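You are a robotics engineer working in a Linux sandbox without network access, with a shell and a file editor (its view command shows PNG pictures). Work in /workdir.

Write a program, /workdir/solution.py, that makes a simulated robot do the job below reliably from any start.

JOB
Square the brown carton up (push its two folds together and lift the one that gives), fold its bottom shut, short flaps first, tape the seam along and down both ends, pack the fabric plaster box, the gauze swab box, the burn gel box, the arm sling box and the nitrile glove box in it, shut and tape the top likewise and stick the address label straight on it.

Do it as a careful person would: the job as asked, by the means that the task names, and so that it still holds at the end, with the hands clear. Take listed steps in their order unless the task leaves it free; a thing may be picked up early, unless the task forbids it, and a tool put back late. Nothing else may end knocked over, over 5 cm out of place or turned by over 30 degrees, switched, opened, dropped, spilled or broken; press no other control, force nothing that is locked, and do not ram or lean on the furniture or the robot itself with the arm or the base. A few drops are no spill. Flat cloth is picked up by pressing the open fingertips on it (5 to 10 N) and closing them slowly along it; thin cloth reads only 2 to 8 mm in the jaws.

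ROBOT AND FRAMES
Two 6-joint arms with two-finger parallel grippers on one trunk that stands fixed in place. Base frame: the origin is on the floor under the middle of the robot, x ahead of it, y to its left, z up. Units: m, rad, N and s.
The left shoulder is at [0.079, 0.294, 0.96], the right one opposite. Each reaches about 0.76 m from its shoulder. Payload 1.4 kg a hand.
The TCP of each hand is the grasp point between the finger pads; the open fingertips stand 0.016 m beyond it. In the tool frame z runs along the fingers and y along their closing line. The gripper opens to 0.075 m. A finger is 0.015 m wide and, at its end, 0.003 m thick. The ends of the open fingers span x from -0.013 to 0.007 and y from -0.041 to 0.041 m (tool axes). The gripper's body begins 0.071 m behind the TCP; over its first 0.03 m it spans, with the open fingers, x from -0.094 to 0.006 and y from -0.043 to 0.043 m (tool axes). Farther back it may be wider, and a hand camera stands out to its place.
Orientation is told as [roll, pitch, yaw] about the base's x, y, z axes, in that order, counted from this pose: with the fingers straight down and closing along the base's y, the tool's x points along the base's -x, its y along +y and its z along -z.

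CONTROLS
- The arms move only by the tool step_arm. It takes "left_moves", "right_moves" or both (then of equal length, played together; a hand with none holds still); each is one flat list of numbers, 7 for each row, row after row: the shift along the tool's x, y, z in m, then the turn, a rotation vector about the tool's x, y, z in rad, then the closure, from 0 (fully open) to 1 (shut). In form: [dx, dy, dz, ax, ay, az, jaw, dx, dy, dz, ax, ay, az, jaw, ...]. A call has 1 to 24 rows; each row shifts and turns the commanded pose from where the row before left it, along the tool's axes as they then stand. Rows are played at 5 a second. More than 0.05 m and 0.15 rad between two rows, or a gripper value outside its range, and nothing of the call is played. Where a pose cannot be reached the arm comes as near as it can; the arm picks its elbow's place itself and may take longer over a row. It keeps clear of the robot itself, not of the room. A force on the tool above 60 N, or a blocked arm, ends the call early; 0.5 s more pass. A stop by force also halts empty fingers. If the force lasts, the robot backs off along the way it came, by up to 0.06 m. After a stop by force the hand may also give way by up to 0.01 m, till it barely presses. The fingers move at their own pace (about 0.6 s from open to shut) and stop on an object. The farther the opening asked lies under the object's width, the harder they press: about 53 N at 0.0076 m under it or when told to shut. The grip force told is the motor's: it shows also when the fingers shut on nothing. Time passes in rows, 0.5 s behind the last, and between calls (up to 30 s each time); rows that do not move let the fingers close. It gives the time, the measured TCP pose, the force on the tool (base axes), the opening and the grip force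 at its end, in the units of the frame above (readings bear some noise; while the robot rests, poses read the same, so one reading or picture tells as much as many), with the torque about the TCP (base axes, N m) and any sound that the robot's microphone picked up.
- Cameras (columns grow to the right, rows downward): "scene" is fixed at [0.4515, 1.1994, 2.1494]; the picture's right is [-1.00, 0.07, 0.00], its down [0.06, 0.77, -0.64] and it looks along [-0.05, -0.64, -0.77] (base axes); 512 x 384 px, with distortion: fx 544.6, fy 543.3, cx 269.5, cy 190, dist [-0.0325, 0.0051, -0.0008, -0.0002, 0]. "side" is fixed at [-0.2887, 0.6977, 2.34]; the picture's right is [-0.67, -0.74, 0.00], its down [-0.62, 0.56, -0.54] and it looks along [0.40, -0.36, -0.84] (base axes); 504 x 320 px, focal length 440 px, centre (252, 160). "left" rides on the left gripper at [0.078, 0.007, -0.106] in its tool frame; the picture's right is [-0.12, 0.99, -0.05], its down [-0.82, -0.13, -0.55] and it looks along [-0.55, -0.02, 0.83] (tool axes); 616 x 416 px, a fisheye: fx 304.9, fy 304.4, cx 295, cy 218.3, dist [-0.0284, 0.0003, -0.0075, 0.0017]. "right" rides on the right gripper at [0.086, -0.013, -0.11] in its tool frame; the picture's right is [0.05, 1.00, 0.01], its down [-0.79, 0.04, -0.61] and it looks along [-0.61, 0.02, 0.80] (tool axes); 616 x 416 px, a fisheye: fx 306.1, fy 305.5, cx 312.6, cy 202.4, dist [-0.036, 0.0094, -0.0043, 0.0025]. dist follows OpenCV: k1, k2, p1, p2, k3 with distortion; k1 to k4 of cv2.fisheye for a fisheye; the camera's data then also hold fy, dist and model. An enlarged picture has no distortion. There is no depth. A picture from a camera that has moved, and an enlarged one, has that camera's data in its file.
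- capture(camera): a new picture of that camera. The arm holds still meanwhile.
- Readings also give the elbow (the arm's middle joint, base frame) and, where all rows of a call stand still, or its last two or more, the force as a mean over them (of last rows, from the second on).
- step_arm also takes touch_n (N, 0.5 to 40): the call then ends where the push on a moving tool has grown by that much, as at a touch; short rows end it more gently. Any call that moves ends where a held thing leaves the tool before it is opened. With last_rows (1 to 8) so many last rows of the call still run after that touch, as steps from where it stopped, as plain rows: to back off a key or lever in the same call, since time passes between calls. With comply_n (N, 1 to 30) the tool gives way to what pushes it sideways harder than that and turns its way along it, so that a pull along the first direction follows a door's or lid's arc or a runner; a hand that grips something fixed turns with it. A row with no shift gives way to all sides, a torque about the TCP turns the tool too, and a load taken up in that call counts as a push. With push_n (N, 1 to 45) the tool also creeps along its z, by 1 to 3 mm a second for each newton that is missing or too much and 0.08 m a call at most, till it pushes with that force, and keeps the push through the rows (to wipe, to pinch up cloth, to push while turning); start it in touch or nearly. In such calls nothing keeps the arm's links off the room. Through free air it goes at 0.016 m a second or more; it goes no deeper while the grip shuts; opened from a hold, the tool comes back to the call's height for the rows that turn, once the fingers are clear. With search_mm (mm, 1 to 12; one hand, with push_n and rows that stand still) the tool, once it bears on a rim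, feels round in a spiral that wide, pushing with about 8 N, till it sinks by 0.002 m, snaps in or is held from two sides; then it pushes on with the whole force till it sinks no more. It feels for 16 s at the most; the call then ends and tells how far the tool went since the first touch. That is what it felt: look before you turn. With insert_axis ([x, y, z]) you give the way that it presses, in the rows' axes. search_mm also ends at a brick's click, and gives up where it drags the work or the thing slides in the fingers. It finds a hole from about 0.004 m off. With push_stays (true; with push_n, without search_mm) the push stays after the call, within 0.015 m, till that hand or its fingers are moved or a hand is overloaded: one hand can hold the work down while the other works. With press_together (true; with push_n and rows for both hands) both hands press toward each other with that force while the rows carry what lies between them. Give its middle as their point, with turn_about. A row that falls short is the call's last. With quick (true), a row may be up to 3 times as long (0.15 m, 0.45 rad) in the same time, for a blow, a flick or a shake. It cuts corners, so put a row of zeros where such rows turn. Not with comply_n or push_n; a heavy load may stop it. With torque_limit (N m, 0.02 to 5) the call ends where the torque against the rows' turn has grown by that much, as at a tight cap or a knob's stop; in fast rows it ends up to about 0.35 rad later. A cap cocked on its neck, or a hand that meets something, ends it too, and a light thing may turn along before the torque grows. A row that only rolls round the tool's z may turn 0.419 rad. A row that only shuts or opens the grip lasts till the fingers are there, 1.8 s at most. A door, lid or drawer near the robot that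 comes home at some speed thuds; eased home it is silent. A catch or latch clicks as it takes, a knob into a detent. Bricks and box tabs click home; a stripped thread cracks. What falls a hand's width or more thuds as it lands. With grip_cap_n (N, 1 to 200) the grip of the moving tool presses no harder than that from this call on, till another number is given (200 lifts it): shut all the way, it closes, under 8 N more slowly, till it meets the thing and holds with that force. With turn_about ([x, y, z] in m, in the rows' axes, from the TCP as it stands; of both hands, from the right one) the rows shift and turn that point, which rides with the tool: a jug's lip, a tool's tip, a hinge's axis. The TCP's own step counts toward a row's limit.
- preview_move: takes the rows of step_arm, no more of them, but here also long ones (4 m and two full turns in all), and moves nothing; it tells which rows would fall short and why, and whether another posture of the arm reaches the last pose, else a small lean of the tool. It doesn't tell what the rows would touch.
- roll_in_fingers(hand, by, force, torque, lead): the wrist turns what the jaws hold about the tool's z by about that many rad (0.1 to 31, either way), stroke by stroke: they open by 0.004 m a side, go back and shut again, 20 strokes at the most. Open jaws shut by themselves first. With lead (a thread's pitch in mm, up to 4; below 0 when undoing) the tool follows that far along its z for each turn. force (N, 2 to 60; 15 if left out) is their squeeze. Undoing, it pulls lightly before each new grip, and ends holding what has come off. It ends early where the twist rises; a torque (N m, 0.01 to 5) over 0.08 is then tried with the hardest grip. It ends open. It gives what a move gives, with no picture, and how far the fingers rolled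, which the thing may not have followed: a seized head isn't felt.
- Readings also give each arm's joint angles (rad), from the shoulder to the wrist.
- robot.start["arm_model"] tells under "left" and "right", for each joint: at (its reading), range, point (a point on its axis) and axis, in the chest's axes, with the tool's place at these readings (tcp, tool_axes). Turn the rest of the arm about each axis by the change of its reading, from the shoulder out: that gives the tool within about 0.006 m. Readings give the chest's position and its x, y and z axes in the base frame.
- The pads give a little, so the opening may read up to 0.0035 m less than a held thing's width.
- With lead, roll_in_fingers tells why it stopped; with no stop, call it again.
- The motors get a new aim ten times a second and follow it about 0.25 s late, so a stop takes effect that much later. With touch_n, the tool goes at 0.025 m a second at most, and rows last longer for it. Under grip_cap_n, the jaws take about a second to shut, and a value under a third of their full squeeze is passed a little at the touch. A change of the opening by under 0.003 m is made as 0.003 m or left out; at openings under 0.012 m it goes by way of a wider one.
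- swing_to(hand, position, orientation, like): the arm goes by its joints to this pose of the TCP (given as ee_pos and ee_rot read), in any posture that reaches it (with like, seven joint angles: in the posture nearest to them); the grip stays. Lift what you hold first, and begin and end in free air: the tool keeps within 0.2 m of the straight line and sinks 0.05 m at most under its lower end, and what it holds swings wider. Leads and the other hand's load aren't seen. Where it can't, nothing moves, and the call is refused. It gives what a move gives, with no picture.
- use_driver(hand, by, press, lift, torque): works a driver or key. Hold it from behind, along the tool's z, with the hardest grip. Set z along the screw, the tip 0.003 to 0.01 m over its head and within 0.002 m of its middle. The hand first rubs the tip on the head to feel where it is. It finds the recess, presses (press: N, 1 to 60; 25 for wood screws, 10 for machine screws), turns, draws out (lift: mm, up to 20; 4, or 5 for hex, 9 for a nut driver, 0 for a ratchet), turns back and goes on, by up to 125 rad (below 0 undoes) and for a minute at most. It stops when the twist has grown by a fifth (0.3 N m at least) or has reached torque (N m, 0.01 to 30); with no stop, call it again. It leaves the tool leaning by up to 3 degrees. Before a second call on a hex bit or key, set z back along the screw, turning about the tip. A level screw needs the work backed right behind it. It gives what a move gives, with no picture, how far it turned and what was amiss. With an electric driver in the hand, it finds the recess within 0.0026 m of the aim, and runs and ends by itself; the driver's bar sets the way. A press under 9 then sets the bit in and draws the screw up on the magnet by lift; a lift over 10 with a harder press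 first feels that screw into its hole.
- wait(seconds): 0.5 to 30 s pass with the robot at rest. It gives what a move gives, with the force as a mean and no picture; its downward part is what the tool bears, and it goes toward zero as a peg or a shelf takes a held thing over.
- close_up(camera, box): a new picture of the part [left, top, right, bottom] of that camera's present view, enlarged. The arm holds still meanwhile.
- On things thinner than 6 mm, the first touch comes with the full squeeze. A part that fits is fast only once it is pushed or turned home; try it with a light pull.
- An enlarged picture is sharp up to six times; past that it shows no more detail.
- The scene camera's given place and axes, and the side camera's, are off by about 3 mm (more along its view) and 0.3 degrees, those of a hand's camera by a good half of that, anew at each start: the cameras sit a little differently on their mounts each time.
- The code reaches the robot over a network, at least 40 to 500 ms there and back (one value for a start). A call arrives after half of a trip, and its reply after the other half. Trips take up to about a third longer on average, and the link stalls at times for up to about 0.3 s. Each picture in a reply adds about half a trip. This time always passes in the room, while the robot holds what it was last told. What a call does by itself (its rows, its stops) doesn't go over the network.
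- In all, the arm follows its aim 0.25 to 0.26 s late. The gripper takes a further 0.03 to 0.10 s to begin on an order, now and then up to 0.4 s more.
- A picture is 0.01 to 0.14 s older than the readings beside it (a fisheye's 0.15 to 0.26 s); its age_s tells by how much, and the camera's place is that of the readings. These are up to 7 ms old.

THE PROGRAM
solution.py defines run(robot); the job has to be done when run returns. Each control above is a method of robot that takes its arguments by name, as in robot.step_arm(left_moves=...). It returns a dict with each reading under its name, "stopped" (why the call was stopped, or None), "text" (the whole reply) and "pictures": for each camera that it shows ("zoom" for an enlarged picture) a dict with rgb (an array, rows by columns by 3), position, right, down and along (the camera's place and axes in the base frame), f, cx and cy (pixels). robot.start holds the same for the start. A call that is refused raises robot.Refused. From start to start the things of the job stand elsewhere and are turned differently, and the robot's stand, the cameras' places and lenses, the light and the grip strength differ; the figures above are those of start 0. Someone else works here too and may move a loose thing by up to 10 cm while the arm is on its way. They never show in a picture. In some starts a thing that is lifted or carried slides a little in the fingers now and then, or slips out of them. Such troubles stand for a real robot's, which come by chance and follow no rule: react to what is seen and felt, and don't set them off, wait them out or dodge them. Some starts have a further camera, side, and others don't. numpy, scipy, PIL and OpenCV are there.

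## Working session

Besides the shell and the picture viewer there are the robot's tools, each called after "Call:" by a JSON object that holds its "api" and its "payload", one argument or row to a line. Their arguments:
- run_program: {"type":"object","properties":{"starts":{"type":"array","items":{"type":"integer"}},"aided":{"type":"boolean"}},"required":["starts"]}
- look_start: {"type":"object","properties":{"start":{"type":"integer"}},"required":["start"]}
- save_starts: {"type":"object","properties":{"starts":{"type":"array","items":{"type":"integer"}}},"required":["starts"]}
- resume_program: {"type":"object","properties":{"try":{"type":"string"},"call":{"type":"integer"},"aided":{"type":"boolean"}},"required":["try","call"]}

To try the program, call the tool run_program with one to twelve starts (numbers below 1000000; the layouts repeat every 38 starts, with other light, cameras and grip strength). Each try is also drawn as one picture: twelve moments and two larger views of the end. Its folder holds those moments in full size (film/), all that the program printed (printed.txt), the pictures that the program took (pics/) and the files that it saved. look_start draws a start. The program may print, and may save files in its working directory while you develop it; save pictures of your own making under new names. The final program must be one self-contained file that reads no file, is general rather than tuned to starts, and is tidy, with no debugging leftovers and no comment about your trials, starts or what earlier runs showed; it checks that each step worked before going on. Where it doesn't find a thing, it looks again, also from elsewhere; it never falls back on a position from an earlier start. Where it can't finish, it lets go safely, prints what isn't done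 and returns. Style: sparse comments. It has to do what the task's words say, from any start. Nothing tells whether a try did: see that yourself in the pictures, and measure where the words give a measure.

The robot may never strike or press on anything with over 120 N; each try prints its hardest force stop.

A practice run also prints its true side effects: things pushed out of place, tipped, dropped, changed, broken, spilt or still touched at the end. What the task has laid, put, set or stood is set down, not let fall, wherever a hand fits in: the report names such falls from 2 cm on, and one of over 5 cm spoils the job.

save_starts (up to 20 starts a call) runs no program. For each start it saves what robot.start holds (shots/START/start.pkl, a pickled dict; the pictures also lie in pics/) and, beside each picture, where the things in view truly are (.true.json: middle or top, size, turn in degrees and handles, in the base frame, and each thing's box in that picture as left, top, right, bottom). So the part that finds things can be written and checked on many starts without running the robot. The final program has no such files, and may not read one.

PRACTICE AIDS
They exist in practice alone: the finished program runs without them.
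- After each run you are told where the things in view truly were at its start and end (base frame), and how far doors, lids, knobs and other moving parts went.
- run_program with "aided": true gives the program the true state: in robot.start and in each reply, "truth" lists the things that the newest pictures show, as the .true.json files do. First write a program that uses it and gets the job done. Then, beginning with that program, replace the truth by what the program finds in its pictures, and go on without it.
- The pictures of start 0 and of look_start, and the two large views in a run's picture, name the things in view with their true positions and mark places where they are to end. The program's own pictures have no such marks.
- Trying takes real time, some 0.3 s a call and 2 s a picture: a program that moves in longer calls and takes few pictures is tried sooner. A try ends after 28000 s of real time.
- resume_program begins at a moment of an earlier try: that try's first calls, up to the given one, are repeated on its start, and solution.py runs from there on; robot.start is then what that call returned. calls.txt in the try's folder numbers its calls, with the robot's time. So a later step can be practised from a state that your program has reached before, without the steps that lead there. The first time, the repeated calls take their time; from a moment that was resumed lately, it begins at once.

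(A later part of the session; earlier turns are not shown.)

```bash
cd /workdir && wc -l src/* && ls runs | tail -12
```

```text
   244 src/00_base.py
   110 src/10_space.py
   290 src/20_rig.py
   133 src/30_calib.py
   153 src/35_fit.py
   192 src/40_plan.py
    55 src/42_survey.py
   215 src/45_things.py
   206 src/47_bench.py
   185 src/50_handling.py
   116 src/55_square.py
   227 src/60_carton.py
   154 src/65_flaps.py
   201 src/70_tape.py
    40 src/75_pack.py
    86 src/80_label.py
   145 src/85_layout.py
    49 src/90_run.py
  2801 total
097_start42
097_start44
097_start47
097_start49
097_start56
097_start73
098_start42
098_start44
098_start47
098_start49
098_start56
098_start73
```

```bash
cd /workdir && cat src/55_square.py && cat src/20_rig.py
```

```text
# ---------------------------------------------------------------- squaring the carton

CREASE = 0.35
TIP_THICKNESS = 0.0032


def corner_first(push, side):
    """Tool axes that lead with the front corner of one fingertip."""
    x, y, z = (ANY_AXES.mT @ push).T * vec(1, side, 1)[:, None]
    return ANY_AXES[(x > 0.15) & (y > 0.15) & (z - 0.14 * y > 0.1)]


def tip_corner(hand, gap):
    return vec(0.007, -hand.side * (gap / 2 + TIP_THICKNESS), 0.016)


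def opening_stages(carton):
    """The lying carton as it slides to the right and opens, to a little past square."""
    shears = [carton.shear] + [shear for shear in rad([32, 60, 85, 108]) if shear > carton.shear + 0.2]
    slides = 0.075 * (np.cos(carton.shear) - np.maximum(np.cos(shears), 0))
    return [replace(carton, T=carton.T @ pose(slide * X), shear=shear) for slide, shear in zip(slides, shears)]


def fold_way(hand, stages, room):
    """Poses that keep a fingertip's corner in a fold. At first the other finger rests on the table and sets its height."""
    k, side = (1 - hand.side) // 2, -hand.side
    height = stages[0].folds_at()[k, 2] - stages[0].folds_at()[0, 2] + 0.0035
    height *= height < 0.025
    gap = max(height / 0.45 - 2 * TIP_THICKNESS, 0)
    stations = []
    for stage in stages:
        fold, opposite = stage.folds_at()[[k, 1 - k]]
        axes = corner_first(unit((opposite - fold) * (1, 1, k)), side)
        if stage is stages[0] and height:
            rise = side * axes[:, 2, 1]
            axes = axes[(rise > 0.3 + 0.2 * (1 - k)) & (rise < 0.6) & (axes[:, 2, 0] < -0.05)]
        stations.append((touching(fold, axes, tip_corner(hand, gap)), eased(room[:1] + stage.blocks(), 0.004) + room[1:] + TRUNK))
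    way, cost = best_way(hand, stations, gap, room=0.008)
    return way, k * max(height / (side * way[0][2, 1] + 1e-9) - 2 * TIP_THICKNESS, 0), cost


def push_folds(rig, bench, force, most):
    """Push the folds together, lifting the right one, and bend the carton on to the given shear, since it springs back."""
    left, right = rig.hands
    room, stages = bench.room(Carton), opening_stages(bench.carton)
    along, axes, corners = bench.carton.T[:3, 0], {}, {}

    def aims(n, push, off=0.0, down=0.0, lift=0.0):
        folds = stages[n].folds_at()
        return {hand: [Aim(touching(fold - off * hand.side * along + lift * Z, axes[hand][n], corners[hand]), None,
                           push * hand.side * unit(folds[1] - folds[0]) - down * (fold[2] < bench.table + 0.025) * Z, corners[hand])]
                for hand, fold in zip(rig.hands, folds) if hand in axes}

    for hand in rig.hands:
        way, gap, cost = fold_way(hand, stages, room)
        axes[hand] = [T[:3, :3] for T in feasible(way, cost, "push the carton's folds")]
        corners[hand] = tip_corner(hand, rig.grip(hand, gap))
        reach(rig, hand, aims(0, 0, 0.008, lift=0.03)[hand][0].T, bench.room(), way=Z)
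    stages = opening_stages(bench.confirm(bench.carton))
    rig.move(aims(0, 0, 0.008, lift=0.008), speed=0.05)
    for hand in rig.hands:
        rig.settle(hand, 0.002)
    rig.move(aims(0, 0, 0.008, 4), speed=0.03)
    rig.move({left: aims(0, 1, -0.014, 4)[left], right: aims(0, 1.5, 0.008, 2.5)[right]}, speed=0.02)
    slid = np.clip((at(left.T, corners[left]) - stages[0].folds_at()[0]) @ along, 0, 0.015)
    stages = opening_stages(bench.note(replace(bench.carton, T=shifted(bench.carton.T, slid * along))))
    for n, stage in enumerate(stages):
        lever = LENGTH * WIDTH * np.sin(stage.shear) / norm(np.subtract(*stage.folds_at()))
        push = force if stage.shear < rad(40) else CREASE / lever
        for share, down in ((0.3, 3.5), (0.6, 2), (1, 0))[2 * (n > 0):]:
            rig.move(aims(n, share * push, 0, down, 0.003 * (n > 0)), speed=0.06)
            if (right.miss - left.miss) @ along > (0.07 if n else 0.012 + 0.025 * share):
                raise Failed("a finger slipped off a fold")

    last = stages[-1]
    hinge, fold = at(last.T, (LENGTH / 2, WIDTH / 2, 0)), at(right.goal.T, corners[right])

    def bent(shear, down):
        place = hinge + turn(last.T[:3, 2], last.shear - shear) @ (fold - hinge)
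        return Aim(touching(place, axes[right][-1], corners[right]), None, -down * (Z + 0.2 * along), corners[right])

    bench.note(replace(last, shear=rad(88)))
    rig.go(right, bent(rad(115), 5), speed=0.04)
    rig.go(left, left.goal.T)
    withdraw(rig, left, room + replace(last, shear=rad(135)).blocks(), way=0.3 * Z - along)
    rig.go(right, bent(rad(125), 4), bent(most, 5), speed=0.04, rest=12)
    rig.go(right, bent(rad(120), 1.5), bent(rad(105), 1), bent(rad(90), 0), speed=0.04)
    withdraw(rig, right, bench.room(), way=Z + along)
    stand_clear(rig, bench)
    bench.find(bench.carton, *stages[-3::-1], spread=doubt(0.012, 0.12))


def shift_flat(rig, bench, goal):
    """Push the flat carton along and across, to a place."""
    for axis, half in ((0, (LENGTH + WIDTH) / 2), (2, LONG_PIVOT + FLAP)):
        carton = bench.carton
        step = carton.T[:3, axis] * ((goal - carton.T[:3, 3]) @ carton.T[:3, axis])
        if norm(step) > 0.015:
            spot = carton.folds_at().mean(axis=0) - (half + 0.012) * unit(step)
            overhangs = bench.margin(spot) < 0.01
            shove(rig, bench, carton, vec(*spot[:2], bench.table + 0.004 * overhangs), step + 0.008 * unit(step), 2 * (not overhangs), 0.5)


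def square(rig, bench):
    force, most = 14.0, rad(136)
    for _ in range(5):
        if bench.carton.shear > rad(82):
            return
        push_folds(rig, bench, force, most)
        if bench.carton.shear > rad(68):
            most = min(most + 1.2 * (FLAT - bench.carton.shear), rad(155))
        else:
            force += 3
    raise Failed("the carton does not stay square")


# ---------------------------------------------------------------- moving

OPEN_WIDTH = 0.075
MOST_ROWS = 24
TIP = vec(0.005, 0, 0.016)


@dataclass
class Aim:
    """A true tool pose, the opening, and the force that a point of the tool is to exert there."""
    T: np.ndarray
    gap: float = None
    push: np.ndarray = field(default_factory=lambda: np.zeros(3))
    point: np.ndarray = field(default_factory=lambda: TIP)


class Hand(Arm):
    """An arm with its calibration, its last order and its last readings."""

    def __init__(self, name, start):
        model = start["arm_model"][name]
        super().__init__(vec(*model["point"][0][:2], model["point"][1][2]) + start["chest position"])
        self.name, self.side = name, 1 if name == "left" else -1
        self.offset, self.shift, self.flex, self.stiction = np.zeros(6), np.zeros(3), FLEX, STICTION
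        self.heading, self.trim = np.zeros(6), np.zeros(6)
        self.carry()
        self.read(start)
        self.order, self.adrift = self.told, False
        self.goal = Aim(self.T, OPEN_WIDTH)
        self.lens = View(name, start["pictures"][name])
        self.mount = inv(self.told) @ self.lens.told

    def read(self, reply):
        angles = Rotation.from_euler("xyz", reply[self.name + "_ee_rot"])
        self.told = pose(reply[self.name + "_ee_pos"] + self.shift, angles.as_matrix() @ DOWN)
        self.q = self.joints(self.told)[0]
        self.gap = reply[self.name + "_gripper_width"]

    def carry(self, thing=None, hold=pose()):
        """Note what the hand holds, and the tool's pose in that thing's frame."""
        self.thing, self.hold = thing, hold
        self.held = placed(inv(hold), thing.balls()) if thing else np.zeros((0, 4))
        self.load = (thing.mass if thing else 0.0, inv(hold)[:3, 3])

    @property
    def busy(self):
        return bool(self.thing or self.goal.push.any() or self.gap > self.goal.gap + 0.0015)

    @property
    def strain(self):
        """Joint torques from outside, as the joints' lag behind their order shows them."""
        return (self.q - self.joints(self.order)[0] + self.heading * self.stiction) * STIFFNESS

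    @property
    def true_q(self):
        return self.q + self.offset + self.flex * (self.own_weight(self.q) + self.strain)

    @property
    def T(self):
        return self.tool(self.true_q)

    def balls(self, q, gap=None):
        shoulder, elbow, pitch, _, _, tcp = self.links(q)
        tool = np.vstack([tool_balls(self.gap if gap is None else gap), self.held])
        return np.concatenate([placed(T, part) for T, part in zip((tcp, shoulder, elbow, pitch), (tool, *LIMBS))], axis=-2)

    def clearance(self, q, obstacles, gap=None, enough=0.05):
        balls = self.balls(q, gap)
        tool, shoulder = balls[:, 2:2 * len(FINGER) + len(PALM):4], inv(self.links(q)[0])
        own = OWN_ARM.distance(tool[..., :3] @ shoulder[:, :3, :3].mT + shoulder[:, None, :3, 3]) - tool[..., 3]
        return np.minimum(clearance(balls, obstacles, enough), own.min(axis=1))

    def obstacle(self, T=None, gap=None):
        balls = self.balls(self.true_q if T is None else self.joints(T)[0], gap)
        return Cluster(balls[(balls[:, 3] > 0.009) | (np.arange(len(balls)) % 3 == 0)])

    def weight(self, q):
        return self.torques(q, self.load[1], -9.81 * self.load[0] * Z)

    def weigh(self, centre):
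        """The mass that hangs at a point of the tool."""
        per_kilo = self.torques(self.q, centre, -9.81 * Z) / (STICTION * STIFFNESS)
        return per_kilo @ (self.strain / (STICTION * STIFFNESS)) / (per_kilo @ per_kilo)

    def levers(self, point):
        return np.column_stack([self.torques(self.q, point, axis) for axis in (X, Y, Z)])

    def felt(self, point=TIP):
        """The force on a point of the tool, without the load's weight."""
        trust = 1 / (STICTION * STIFFNESS)
        return np.linalg.lstsq(self.levers(point) * trust[:, None], (self.strain - self.weight(self.q)) * trust)[0]

    @property
    def miss(self):
        return at(self.goal.T, self.goal.point) - at(self.T, self.goal.point)

    def lacking(self):
        """The force that would take the tool's point to its goal."""
        levers = self.levers(self.goal.point)
        return np.linalg.solve(levers.T / STIFFNESS @ levers + np.eye(3) / 1500, self.miss)

    def orders(self, aims):
        """Poses to command so that the soft, sticky joints reach the aims."""
        out, last = [], self.joints(self.goal.T)[0]
        for goal in aims:
            q = self.joints(goal.T)[0]
            self.heading = np.clip(self.heading + (q - last) / 0.003, -1, 1)
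            outside = self.weight(q) - self.torques(q, goal.point, goal.push)
            motor = q - self.offset - self.flex * (self.own_weight(q) + outside)
            motor += self.heading * self.stiction + self.trim - outside / STIFFNESS
            out.append(self.tool(np.clip(motor, LOW + 0.004, HIGH - 0.004)))
            last = q
        return out

    def row(self, order, goal):
        step = inv(self.order) @ order
        self.order, self.goal = order, goal
        return [*step[:3, 3], *log(step[:3, :3]), np.clip(1 - goal.gap / OPEN_WIDTH, 0, 1)]

    def halt(self, gap):
        """After a stop, the measured pose is the commanded one."""
        self.order, self.heading, self.adrift = self.told, np.zeros(6), True
        self.goal = Aim(self.T, gap)


def rows_of(start, aims, counts):
    """Aims for single rows: so many for each leg of the way."""
    out = []
    for goal, count in zip(aims, counts):
        goal = replace(goal, gap=start.gap if goal.gap is None else goal.gap)
        for share in np.arange(1, count + 1) / count:
            out.append(replace(goal, T=between(start.T, goal.T, share),
                               push=start.push + share * (goal.push - start.push)))
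        start = goal
    return out


class Rig:
    """The robot, moved in true coordinates."""

    def __init__(self, robot):
        self.robot, self.heard = robot, ""
        self.left, self.right = self.hands = [Hand(name, robot.start) for name in ("left", "right")]
        self.fixed = {name: View(name, data) for name, data in robot.start["pictures"].items()
                      if name in ("scene", "side")}
        grey = np.vstack([hand.balls(hand.q) for hand in self.hands])
        grey = grey[grey[:, 3] > 0.009, :3]
        for view in (*self.fixed.values(), self.left.lens, self.right.lens):
            if view.sees(grey).sum() > 10:
                view.cast = np.median(view.tones_at(view.pixels(grey[view.sees(grey)])), axis=0) * (0, 1, 1)

    def other(self, hand):
        return self.right if hand is self.left else self.left

    def call(self, name, **arguments):
        reply = getattr(self.robot, name)(**arguments)
        for hand in self.hands:
            if hand.name + "_ee_pos" in reply:
                hand.read(reply)
        self.heard += " " + str(reply.get("heard", ""))
        return reply

    def hears(self, sound):
        """Whether the sound came since this was last asked."""
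        heard, self.heard = self.heard, ""
        return sound in heard

    def move(self, ways, speed=0.15, spin=0.55, rest=0, **options):
        """Move hands along their lists of aims, leg by leg together."""
        ways = {hand: [a if isinstance(a, Aim) else Aim(a) for a in way] for hand, way in ways.items()}
        legs = max(map(len, ways.values()))
        counts = np.ones(legs + rest, int)
        for hand, way in ways.items():
            way += way[-1:] * (len(counts) - len(way))
            for k, (a, b) in enumerate(zip([hand.goal] + way, way)):
                far, angle = apart(a.T, b.T)
                counts[k] = max(counts[k], np.ceil(5 * max(far / speed, angle / spin, norm(b.push - a.push) / 8) - 1e-6))
        rows = {hand: rows_of(hand.goal, way, counts) for hand, way in ways.items()}
        orders = {hand: hand.orders(rows[hand]) for hand in ways}
        steps = []
        for k in range(counts.sum()):
            spans = {hand: (orders[hand][k - 1] if k else hand.order, orders[hand][k]) for hand in ways}
            parts = int(max(np.max(vec(*apart(*span)) / (0.049, 0.148)) for span in spans.values())) + 1
            steps += [{hand: (between(*spans[hand], (i + 1) / parts), rows[hand][k]) for hand in ways}
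                      for i in range(parts)]
        for first in range(0, len(steps), MOST_ROWS):
            played = self.play(steps[first:first + MOST_ROWS], options)
            if played is not None:
                return self.move({hand: [step[hand][1] for step in steps[first + played:]] for hand in ways}, speed, spin, **options)

    def play(self, steps, options):
        """Send rows. A row that falls short is the last one. After a false alarm, returns how many were played whole."""
        steps = [{hand: (hand.order, hand.goal) for hand in steps[0]}] + steps
        gripped = {hand: hand.gap for hand in steps[0] if hand.goal.gap == 0 and hand.gap > 0.001}
        moves = {hand.name + "_moves": [float(x) for step in steps[1:] for x in hand.row(*step[hand])] for hand in steps[0]}
        reply = self.call("step_arm", **moves, **options)
        for name, row, short in re.findall(r"(left|right) hand out of reach\D*(\d+)(?:.*short by ([\d.]+) m)?", reply["text"]):
            for hand, (order, goal) in steps[int(row)].items():
                if hand.name == name:
                    last, before = steps[int(row) - 1][hand]
                    share = min(1, float(short or 0) / (apart(order, last)[0] + 1e-6))
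                    hand.order, hand.goal = between(order, last, share), replace(goal, T=between(goal.T, before.T, share))
                    hand.adrift = True
                elif hand.order is steps[-1][hand][0]:
                    hand.order, hand.goal = order, goal
        if reply["stopped"]:
            k = np.argmin([sum(np.dot(apart(hand.T, goal.T), (1, 0.1)) + abs(hand.gap - goal.gap) for hand, (_, goal) in step.items())
                           for step in steps])
            for hand, (_, goal) in steps[k].items():
                hand.halt(goal.gap)
            if "held thing" not in reply["stopped"] or any(hand.gap < 0.6 * gap for hand, gap in gripped.items()):
                raise Failed("a move was stopped: %s" % reply["stopped"])
            return min(k, len(steps) - 2)
        if any(apart(hand.order, order)[0] > 0.012 for hand, (order, _) in steps[-1].items()):
            raise Balked("a pose was out of reach")
        return None

    def go(self, hand, *aims, **how):
        self.move({hand: aims}, **how)

    def lead(self, ways, most=6.0, sliding=False, speed=0.05):
        """Move against a resistance, leg by leg, making up the force that lacks; when sliding, only across the push."""
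        extra = {hand: np.zeros(3) for hand in ways}
        for aims in zip(*ways.values()):
            for hand, goal in zip(ways, aims):
                extra[hand] -= sliding * unit(goal.push) * (extra[hand] @ unit(goal.push))
                extra[hand] *= most / max(norm(extra[hand]), most)
            self.move({hand: [replace(goal, push=goal.push + extra[hand])] for hand, goal in zip(ways, aims)}, speed)
            for hand in ways:
                extra[hand] += 0.8 * hand.lacking()

    def grip(self, hand, gap, force=200):
        self.go(hand, replace(hand.goal, gap=gap), rest=3 if force == 200 else 7, grip_cap_n=force)
        return hand.gap

    def settle(self, hand, within=0.0015, point=TIP):
        """Take out what is left of the error, in free air."""
        for _ in range(3):
            if norm(at(hand.T, point) - at(hand.goal.T, point)) < within:
                break
            miss = hand.joints(hand.goal.T)[0] - hand.true_q
            short = miss * hand.heading > 0
            hand.trim += np.clip(miss, -0.05, 0.05) * (short | (np.abs(miss) > hand.stiction))
            hand.heading = np.where(~short & (np.abs(miss) > 0.003), 0.6 * np.sign(miss), hand.heading)
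            self.go(hand, hand.goal, rest=1)

    def swing(self, hand, T):
        """Go by the joints; this also makes the commanded pose known again."""
        hand.trim = np.zeros(6)
        goal = Aim(T, hand.goal.gap)
        order = hand.orders([goal])[0]
        angles = Rotation.from_matrix(order[:3, :3] @ DOWN).as_euler("xyz")
        try:
            reply = self.call("swing_to", hand=hand.name, position=(order[:3, 3] - hand.shift).tolist(),
                              orientation=angles.tolist())
        except self.robot.Refused:
            return False
        if reply["stopped"]:
            hand.halt(goal.gap)
            return False
        hand.order, hand.goal, hand.adrift = order, goal, False
        return True

    def camera(self, name):
        """The named camera's lens at its present, true pose."""
        for hand in self.hands:
            hand.lens.T = hand.T @ hand.mount
        camera = self.fixed.get(name) or getattr(self, name).lens
        camera.arms = [hand.obstacle() for hand in self.hands]
        return camera

    def look(self, name, points=None):
        """A whole picture, or an enlarged one of the part that holds the points (None if out of view)."""
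        camera = self.camera(name)
        if points is None:
            view = View(name, self.call("capture", camera=name)["pictures"][name])
        else:
            pixels = camera.pixels(points)
            low, high = np.maximum(pixels.min(axis=0) - 3, 0), np.minimum(pixels.max(axis=0) + 3, camera.size)
            if np.any(high - low < 12):
                return None
            try:
                reply = self.call("close_up", camera=name, box=[int(x) for x in (*low, *high)])
            except self.robot.Refused:
                return None
            view = View(name, reply["pictures"]["zoom"])
        view.T, view.cast, view.arms = camera.T, camera.cast, camera.arms
        return view
```

```bash
cd /workdir && cat src/00_base.py | sed -n 1,244p | grep -v '^\s*$' | head -220
```

```text
"""Erect a carton, tape its bottom, pack five boxes, tape its top and label it."""
import re
from dataclasses import dataclass, field, replace
from functools import cached_property
from itertools import product
import cv2
import numpy as np
from scipy import sparse
from scipy.ndimage import map_coordinates
from scipy.optimize import least_squares
from scipy.sparse.csgraph import connected_components, dijkstra
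from scipy.spatial.distance import cdist
from scipy.spatial.transform import Rotation
X, Y, Z = np.eye(3)
DOWN = np.diag([-1.0, 1.0, -1.0])
rad = np.radians
class Failed(Exception):
    """A step could not be done."""
class NoRoom(Failed):
    """No plan was found."""
class Balked(Failed):
    """The robot cut a move short to keep clear of itself."""
class Moved(Failed):
    """A thing has been moved while the hand was on its way to it."""
# ---------------------------------------------------------------- geometry
def vec(*values):
    return np.array(values, float)
def norm(v):
    return np.sqrt(np.einsum("...i,...i", v, v))
def unit(v):
    return np.asarray(v, float) / np.maximum(norm(v), 1e-12)[..., None]
def wrap(angle, period=2 * np.pi):
    return (angle + period / 2) % period - period / 2
def skew(v):
    return np.cross(np.eye(3), np.asarray(v, float)[..., None, :])
def turn(axis, angle):
    k = skew(axis)
    angle = np.asarray(angle, float)[..., None, None]
    return np.eye(3) + np.sin(angle) * k + (1 - np.cos(angle)) * (k @ k)
def exp(rotvec):
    return Rotation.from_rotvec(rotvec).as_matrix()
def log(matrix):
    return Rotation.from_matrix(matrix).as_rotvec()
def aim(z, x):
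    """Axes with the given z, and x as near the given one as can be."""
    z = unit(z)
    x = unit(x - z * np.dot(x, z))
    return np.column_stack([x, np.cross(z, x), z])
def pose(position=(0, 0, 0), axes=np.eye(3)):
    position, axes = np.asarray(position, float), np.asarray(axes)
    T = np.zeros(np.broadcast_shapes(position.shape[:-1], axes.shape[:-2]) + (4, 4))
    T[..., :3, :3], T[..., :3, 3], T[..., 3, 3] = axes, position, 1
    return T
def inv(T):
    return np.linalg.inv(T)
def at(T, points):
    return np.asarray(points, float) @ T[:3, :3].T + T[:3, 3]
def shifted(T, by):
    return pose(by) @ T
def turned(T, point, axis, angle):
    return pose(point, turn(axis, angle)) @ pose(-point) @ T
def yaw_of(v):
    return np.arctan2(v[1], v[0])
def apart(A, B):
    return norm(B[:3, 3] - A[:3, 3]), norm(log(A[:3, :3].T @ B[:3, :3]))
def between(A, B, share):
    share = np.asarray(share, float)[..., None]
    return pose(A[:3, 3] + share * (B[:3, 3] - A[:3, 3]), A[:3, :3] @ exp(share * log(A[:3, :3].T @ B[:3, :3])))
# ---------------------------------------------------------------- cameras
class View:
    """A picture with its lens, its camera's pose and the doubt in it, its colour cast, and the arms as they then stood."""
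    def __init__(self, name, data):
        self.name, self.rgb = name, np.asarray(data["rgb"], np.uint8)
        self.f = vec(data["f"], data.get("fy", data["f"]))
        self.c = vec(data["cx"], data["cy"])
        self.model, self.dist = data.get("model"), data.get("dist")
        self.size = vec(*self.rgb.shape[1::-1])
        u, _, v = np.linalg.svd(np.column_stack([data["right"], data["down"], data["along"]]))
        self.told = self.T = pose(data["position"], u @ v)
        self.cast, self.arms = np.zeros(3), []
        self.sway = 0.004 if name in ("left", "right") else 0.0004
    @cached_property
    def tones(self):
        """Brightness, red against green and blue against green, as logarithms."""
        logs = np.log(cv2.GaussianBlur(self.rgb.astype(np.float32), (0, 0), 0.7) + 10)
        return logs @ np.float32([(1 / 3, 1, 0), (1 / 3, -1, -1), (1 / 3, 0, 1)])
    def tones_at(self, pixels):
        grid = np.float32(pixels).reshape(len(pixels), -1, 2)
        tones = cv2.remap(self.tones, grid, None, cv2.INTER_LINEAR, borderMode=cv2.BORDER_REPLICATE)
        return tones.reshape(pixels.shape[:-1] + (3,)) - np.float32(self.cast)
    def _stretch(self, angle):
        return np.polyval(np.r_[self.dist[3::-1], 1], angle * angle)
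    def pixels(self, points):
        v = (np.asarray(points, float) - self.T[:3, 3]) @ self.T[:3, :3]
        if self.model == "fisheye":
            angle = np.minimum(np.arctan2(norm(v[..., :2]), v[..., 2]), 1.5)
            xy = unit(v[..., :2]) * (angle * self._stretch(angle))[..., None]
        else:
            xy = v[..., :2] / np.maximum(v[..., 2:], 1e-3)
            if self.model:
                k1, k2, p1, p2, k3 = self.dist
                r2 = np.minimum(norm(xy) ** 2, 2)[..., None]
                xy = xy * (1 + r2 * (k1 + r2 * (k2 + r2 * k3)) + 2 * xy @ vec(p2, p1)[:, None]) + r2 * vec(p2, p1)
        return xy * self.f + self.c
    def own_rays(self, pixels):
        xy = (np.asarray(pixels, float).reshape(-1, 2) - self.c) / self.f
        if self.model == "fisheye":
            angle = norm(xy)
            for _ in range(8):
                angle = norm(xy) / self._stretch(np.minimum(angle, 1.5))
            return np.column_stack([unit(xy) * np.sin(angle)[:, None], np.cos(angle)])
        if self.model:
            xy = cv2.undistortPoints(xy[:, None], np.eye(3), np.asarray(self.dist, float))[:, 0]
        return unit(np.column_stack([xy, np.ones(len(xy))]))
    def shows(self, pixels, border=2):
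        inside = np.all((pixels >= border) & (pixels <= self.size - 1 - border), axis=-1)
        if self.model == "fisheye":
            inside &= norm((pixels - self.c) / self.f) < 0.98
        return inside
    def sees(self, points, hiders=()):
        eye = self.T[:3, 3]
        seen = self.shows(self.pixels(points)) & ((points - eye) @ self.T[:3, 2] > 0.04)
        for hider in [*hiders, *self.arms]:
            seen[seen] = ~hider.hides(eye, points[seen])
        return seen
# ---------------------------------------------------------------- arm model
UPPER, FORE, FORE_BEND, WRIST = 0.264, 0.25224, 0.24017, 0.074
WRIST_TO_TCP = vec(0.044, 0, 0.1663)
LOW = vec(-2.58, -1.535, 0.035, -1.535, -1.535, -2.059)
HIGH = vec(2.58, 2.059, 3.054, 1.535, 1.535, 2.059)
USUAL = vec(0, 0.2, 1.7, 1.24, 0, 0)
STIFFNESS = vec(80, 80, 80, 10, 10, 10)
STICTION = vec(0.005, 0.016, 0.014, 0.010, 0.0075, 0.009)
FLEX = vec(0.001, 0.001, 0.001, 0.011, 0.015, 0.015)
class Arm:
    """Kinematics of one arm; all methods take stacks of poses or joint angles."""
    def __init__(self, base):
        self.base = base
    def links(self, q):
        """Frames at shoulder, elbow, first and second wrist joint, the roll joint and the TCP."""
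        q = np.moveaxis(np.asarray(q, float), -1, 0)
        shoulder = pose(self.base, turn(Z, q[0])) @ pose((0.02, 0, 0), turn(Y, q[1]))
        elbow = shoulder @ pose((0, 0, UPPER), turn(Y, q[2]))
        pitch = elbow @ pose((-0.06, 0, 0.245), turn(Y, q[3]))
        swing = pitch @ pose((0, 0, WRIST), turn(X, q[4]))
        roll = swing @ pose(axes=turn(Z, q[5]))
        return shoulder, elbow, pitch, swing, roll, roll @ pose(WRIST_TO_TCP)
    def tool(self, q):
        return self.links(q)[-1]
    def joints(self, T):
        """Joint angles for tool poses, and their least distance from a limit."""
        w = T[..., :3, 3] - T[..., :3, :3] @ WRIST_TO_TCP - self.base
        q1 = np.arctan2(w[..., 1], w[..., 0])
        M = turn(Z, -q1) @ T[..., :3, :3]
        pitch = wrap(np.arctan2(M[..., 0, 2], M[..., 2, 2]) - 2.4) + 2.4
        x = norm(w[..., :2]) - 0.02 - WRIST * np.sin(pitch)
        z = w[..., 2] - WRIST * np.cos(pitch)
        reach = np.hypot(x, z)
        bend = np.arccos(np.clip((reach ** 2 - UPPER ** 2 - FORE ** 2) / (2 * UPPER * FORE), -1, 1))
        q2 = np.arctan2(x, z) - np.arctan2(FORE * np.sin(bend), UPPER + FORE * np.cos(bend))
        q3 = bend + FORE_BEND
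        q = np.stack([q1, q2, q3, pitch - q2 - q3, np.arcsin(np.clip(-M[..., 1, 2], -1, 1)),
                      np.arctan2(M[..., 1, 0], M[..., 1, 1])], axis=-1)
        return q, np.minimum(np.minimum(q - LOW, HIGH - q).min(axis=-1), (UPPER + FORE - reach) * 10)
    def torques(self, q, point, force):
        """Joint torques of a force at a point given in tool axes."""
        *frames, tcp = self.links(q)
        axes = [Z] + [F[:3, k] for F, k in zip(frames, (1, 1, 1, 0, 2))]
        places = [self.base] + [F[:3, 3] for F in frames]
        return np.sum(np.cross(at(tcp, point) - places, force) * axes, axis=1)
    def own_weight(self, q):
        """Rough joint torques of the arm's own weight."""
        _, elbow, pitch, _, _, tcp = self.links(q)
        masses = ((1.2, elbow[:3, 3], 2), (1.37, pitch[:3, 3], 3), (0.5, at(pitch, (-0.05, 0, 0.11)), 4),
                  (0.55, at(tcp, (-0.044, 0, -0.09)), 6))
        return sum(self.torques(q, at(inv(tcp), place), -9.81 * mass * Z) * (np.arange(6) < joints)
                   for mass, place, joints in masses)
```

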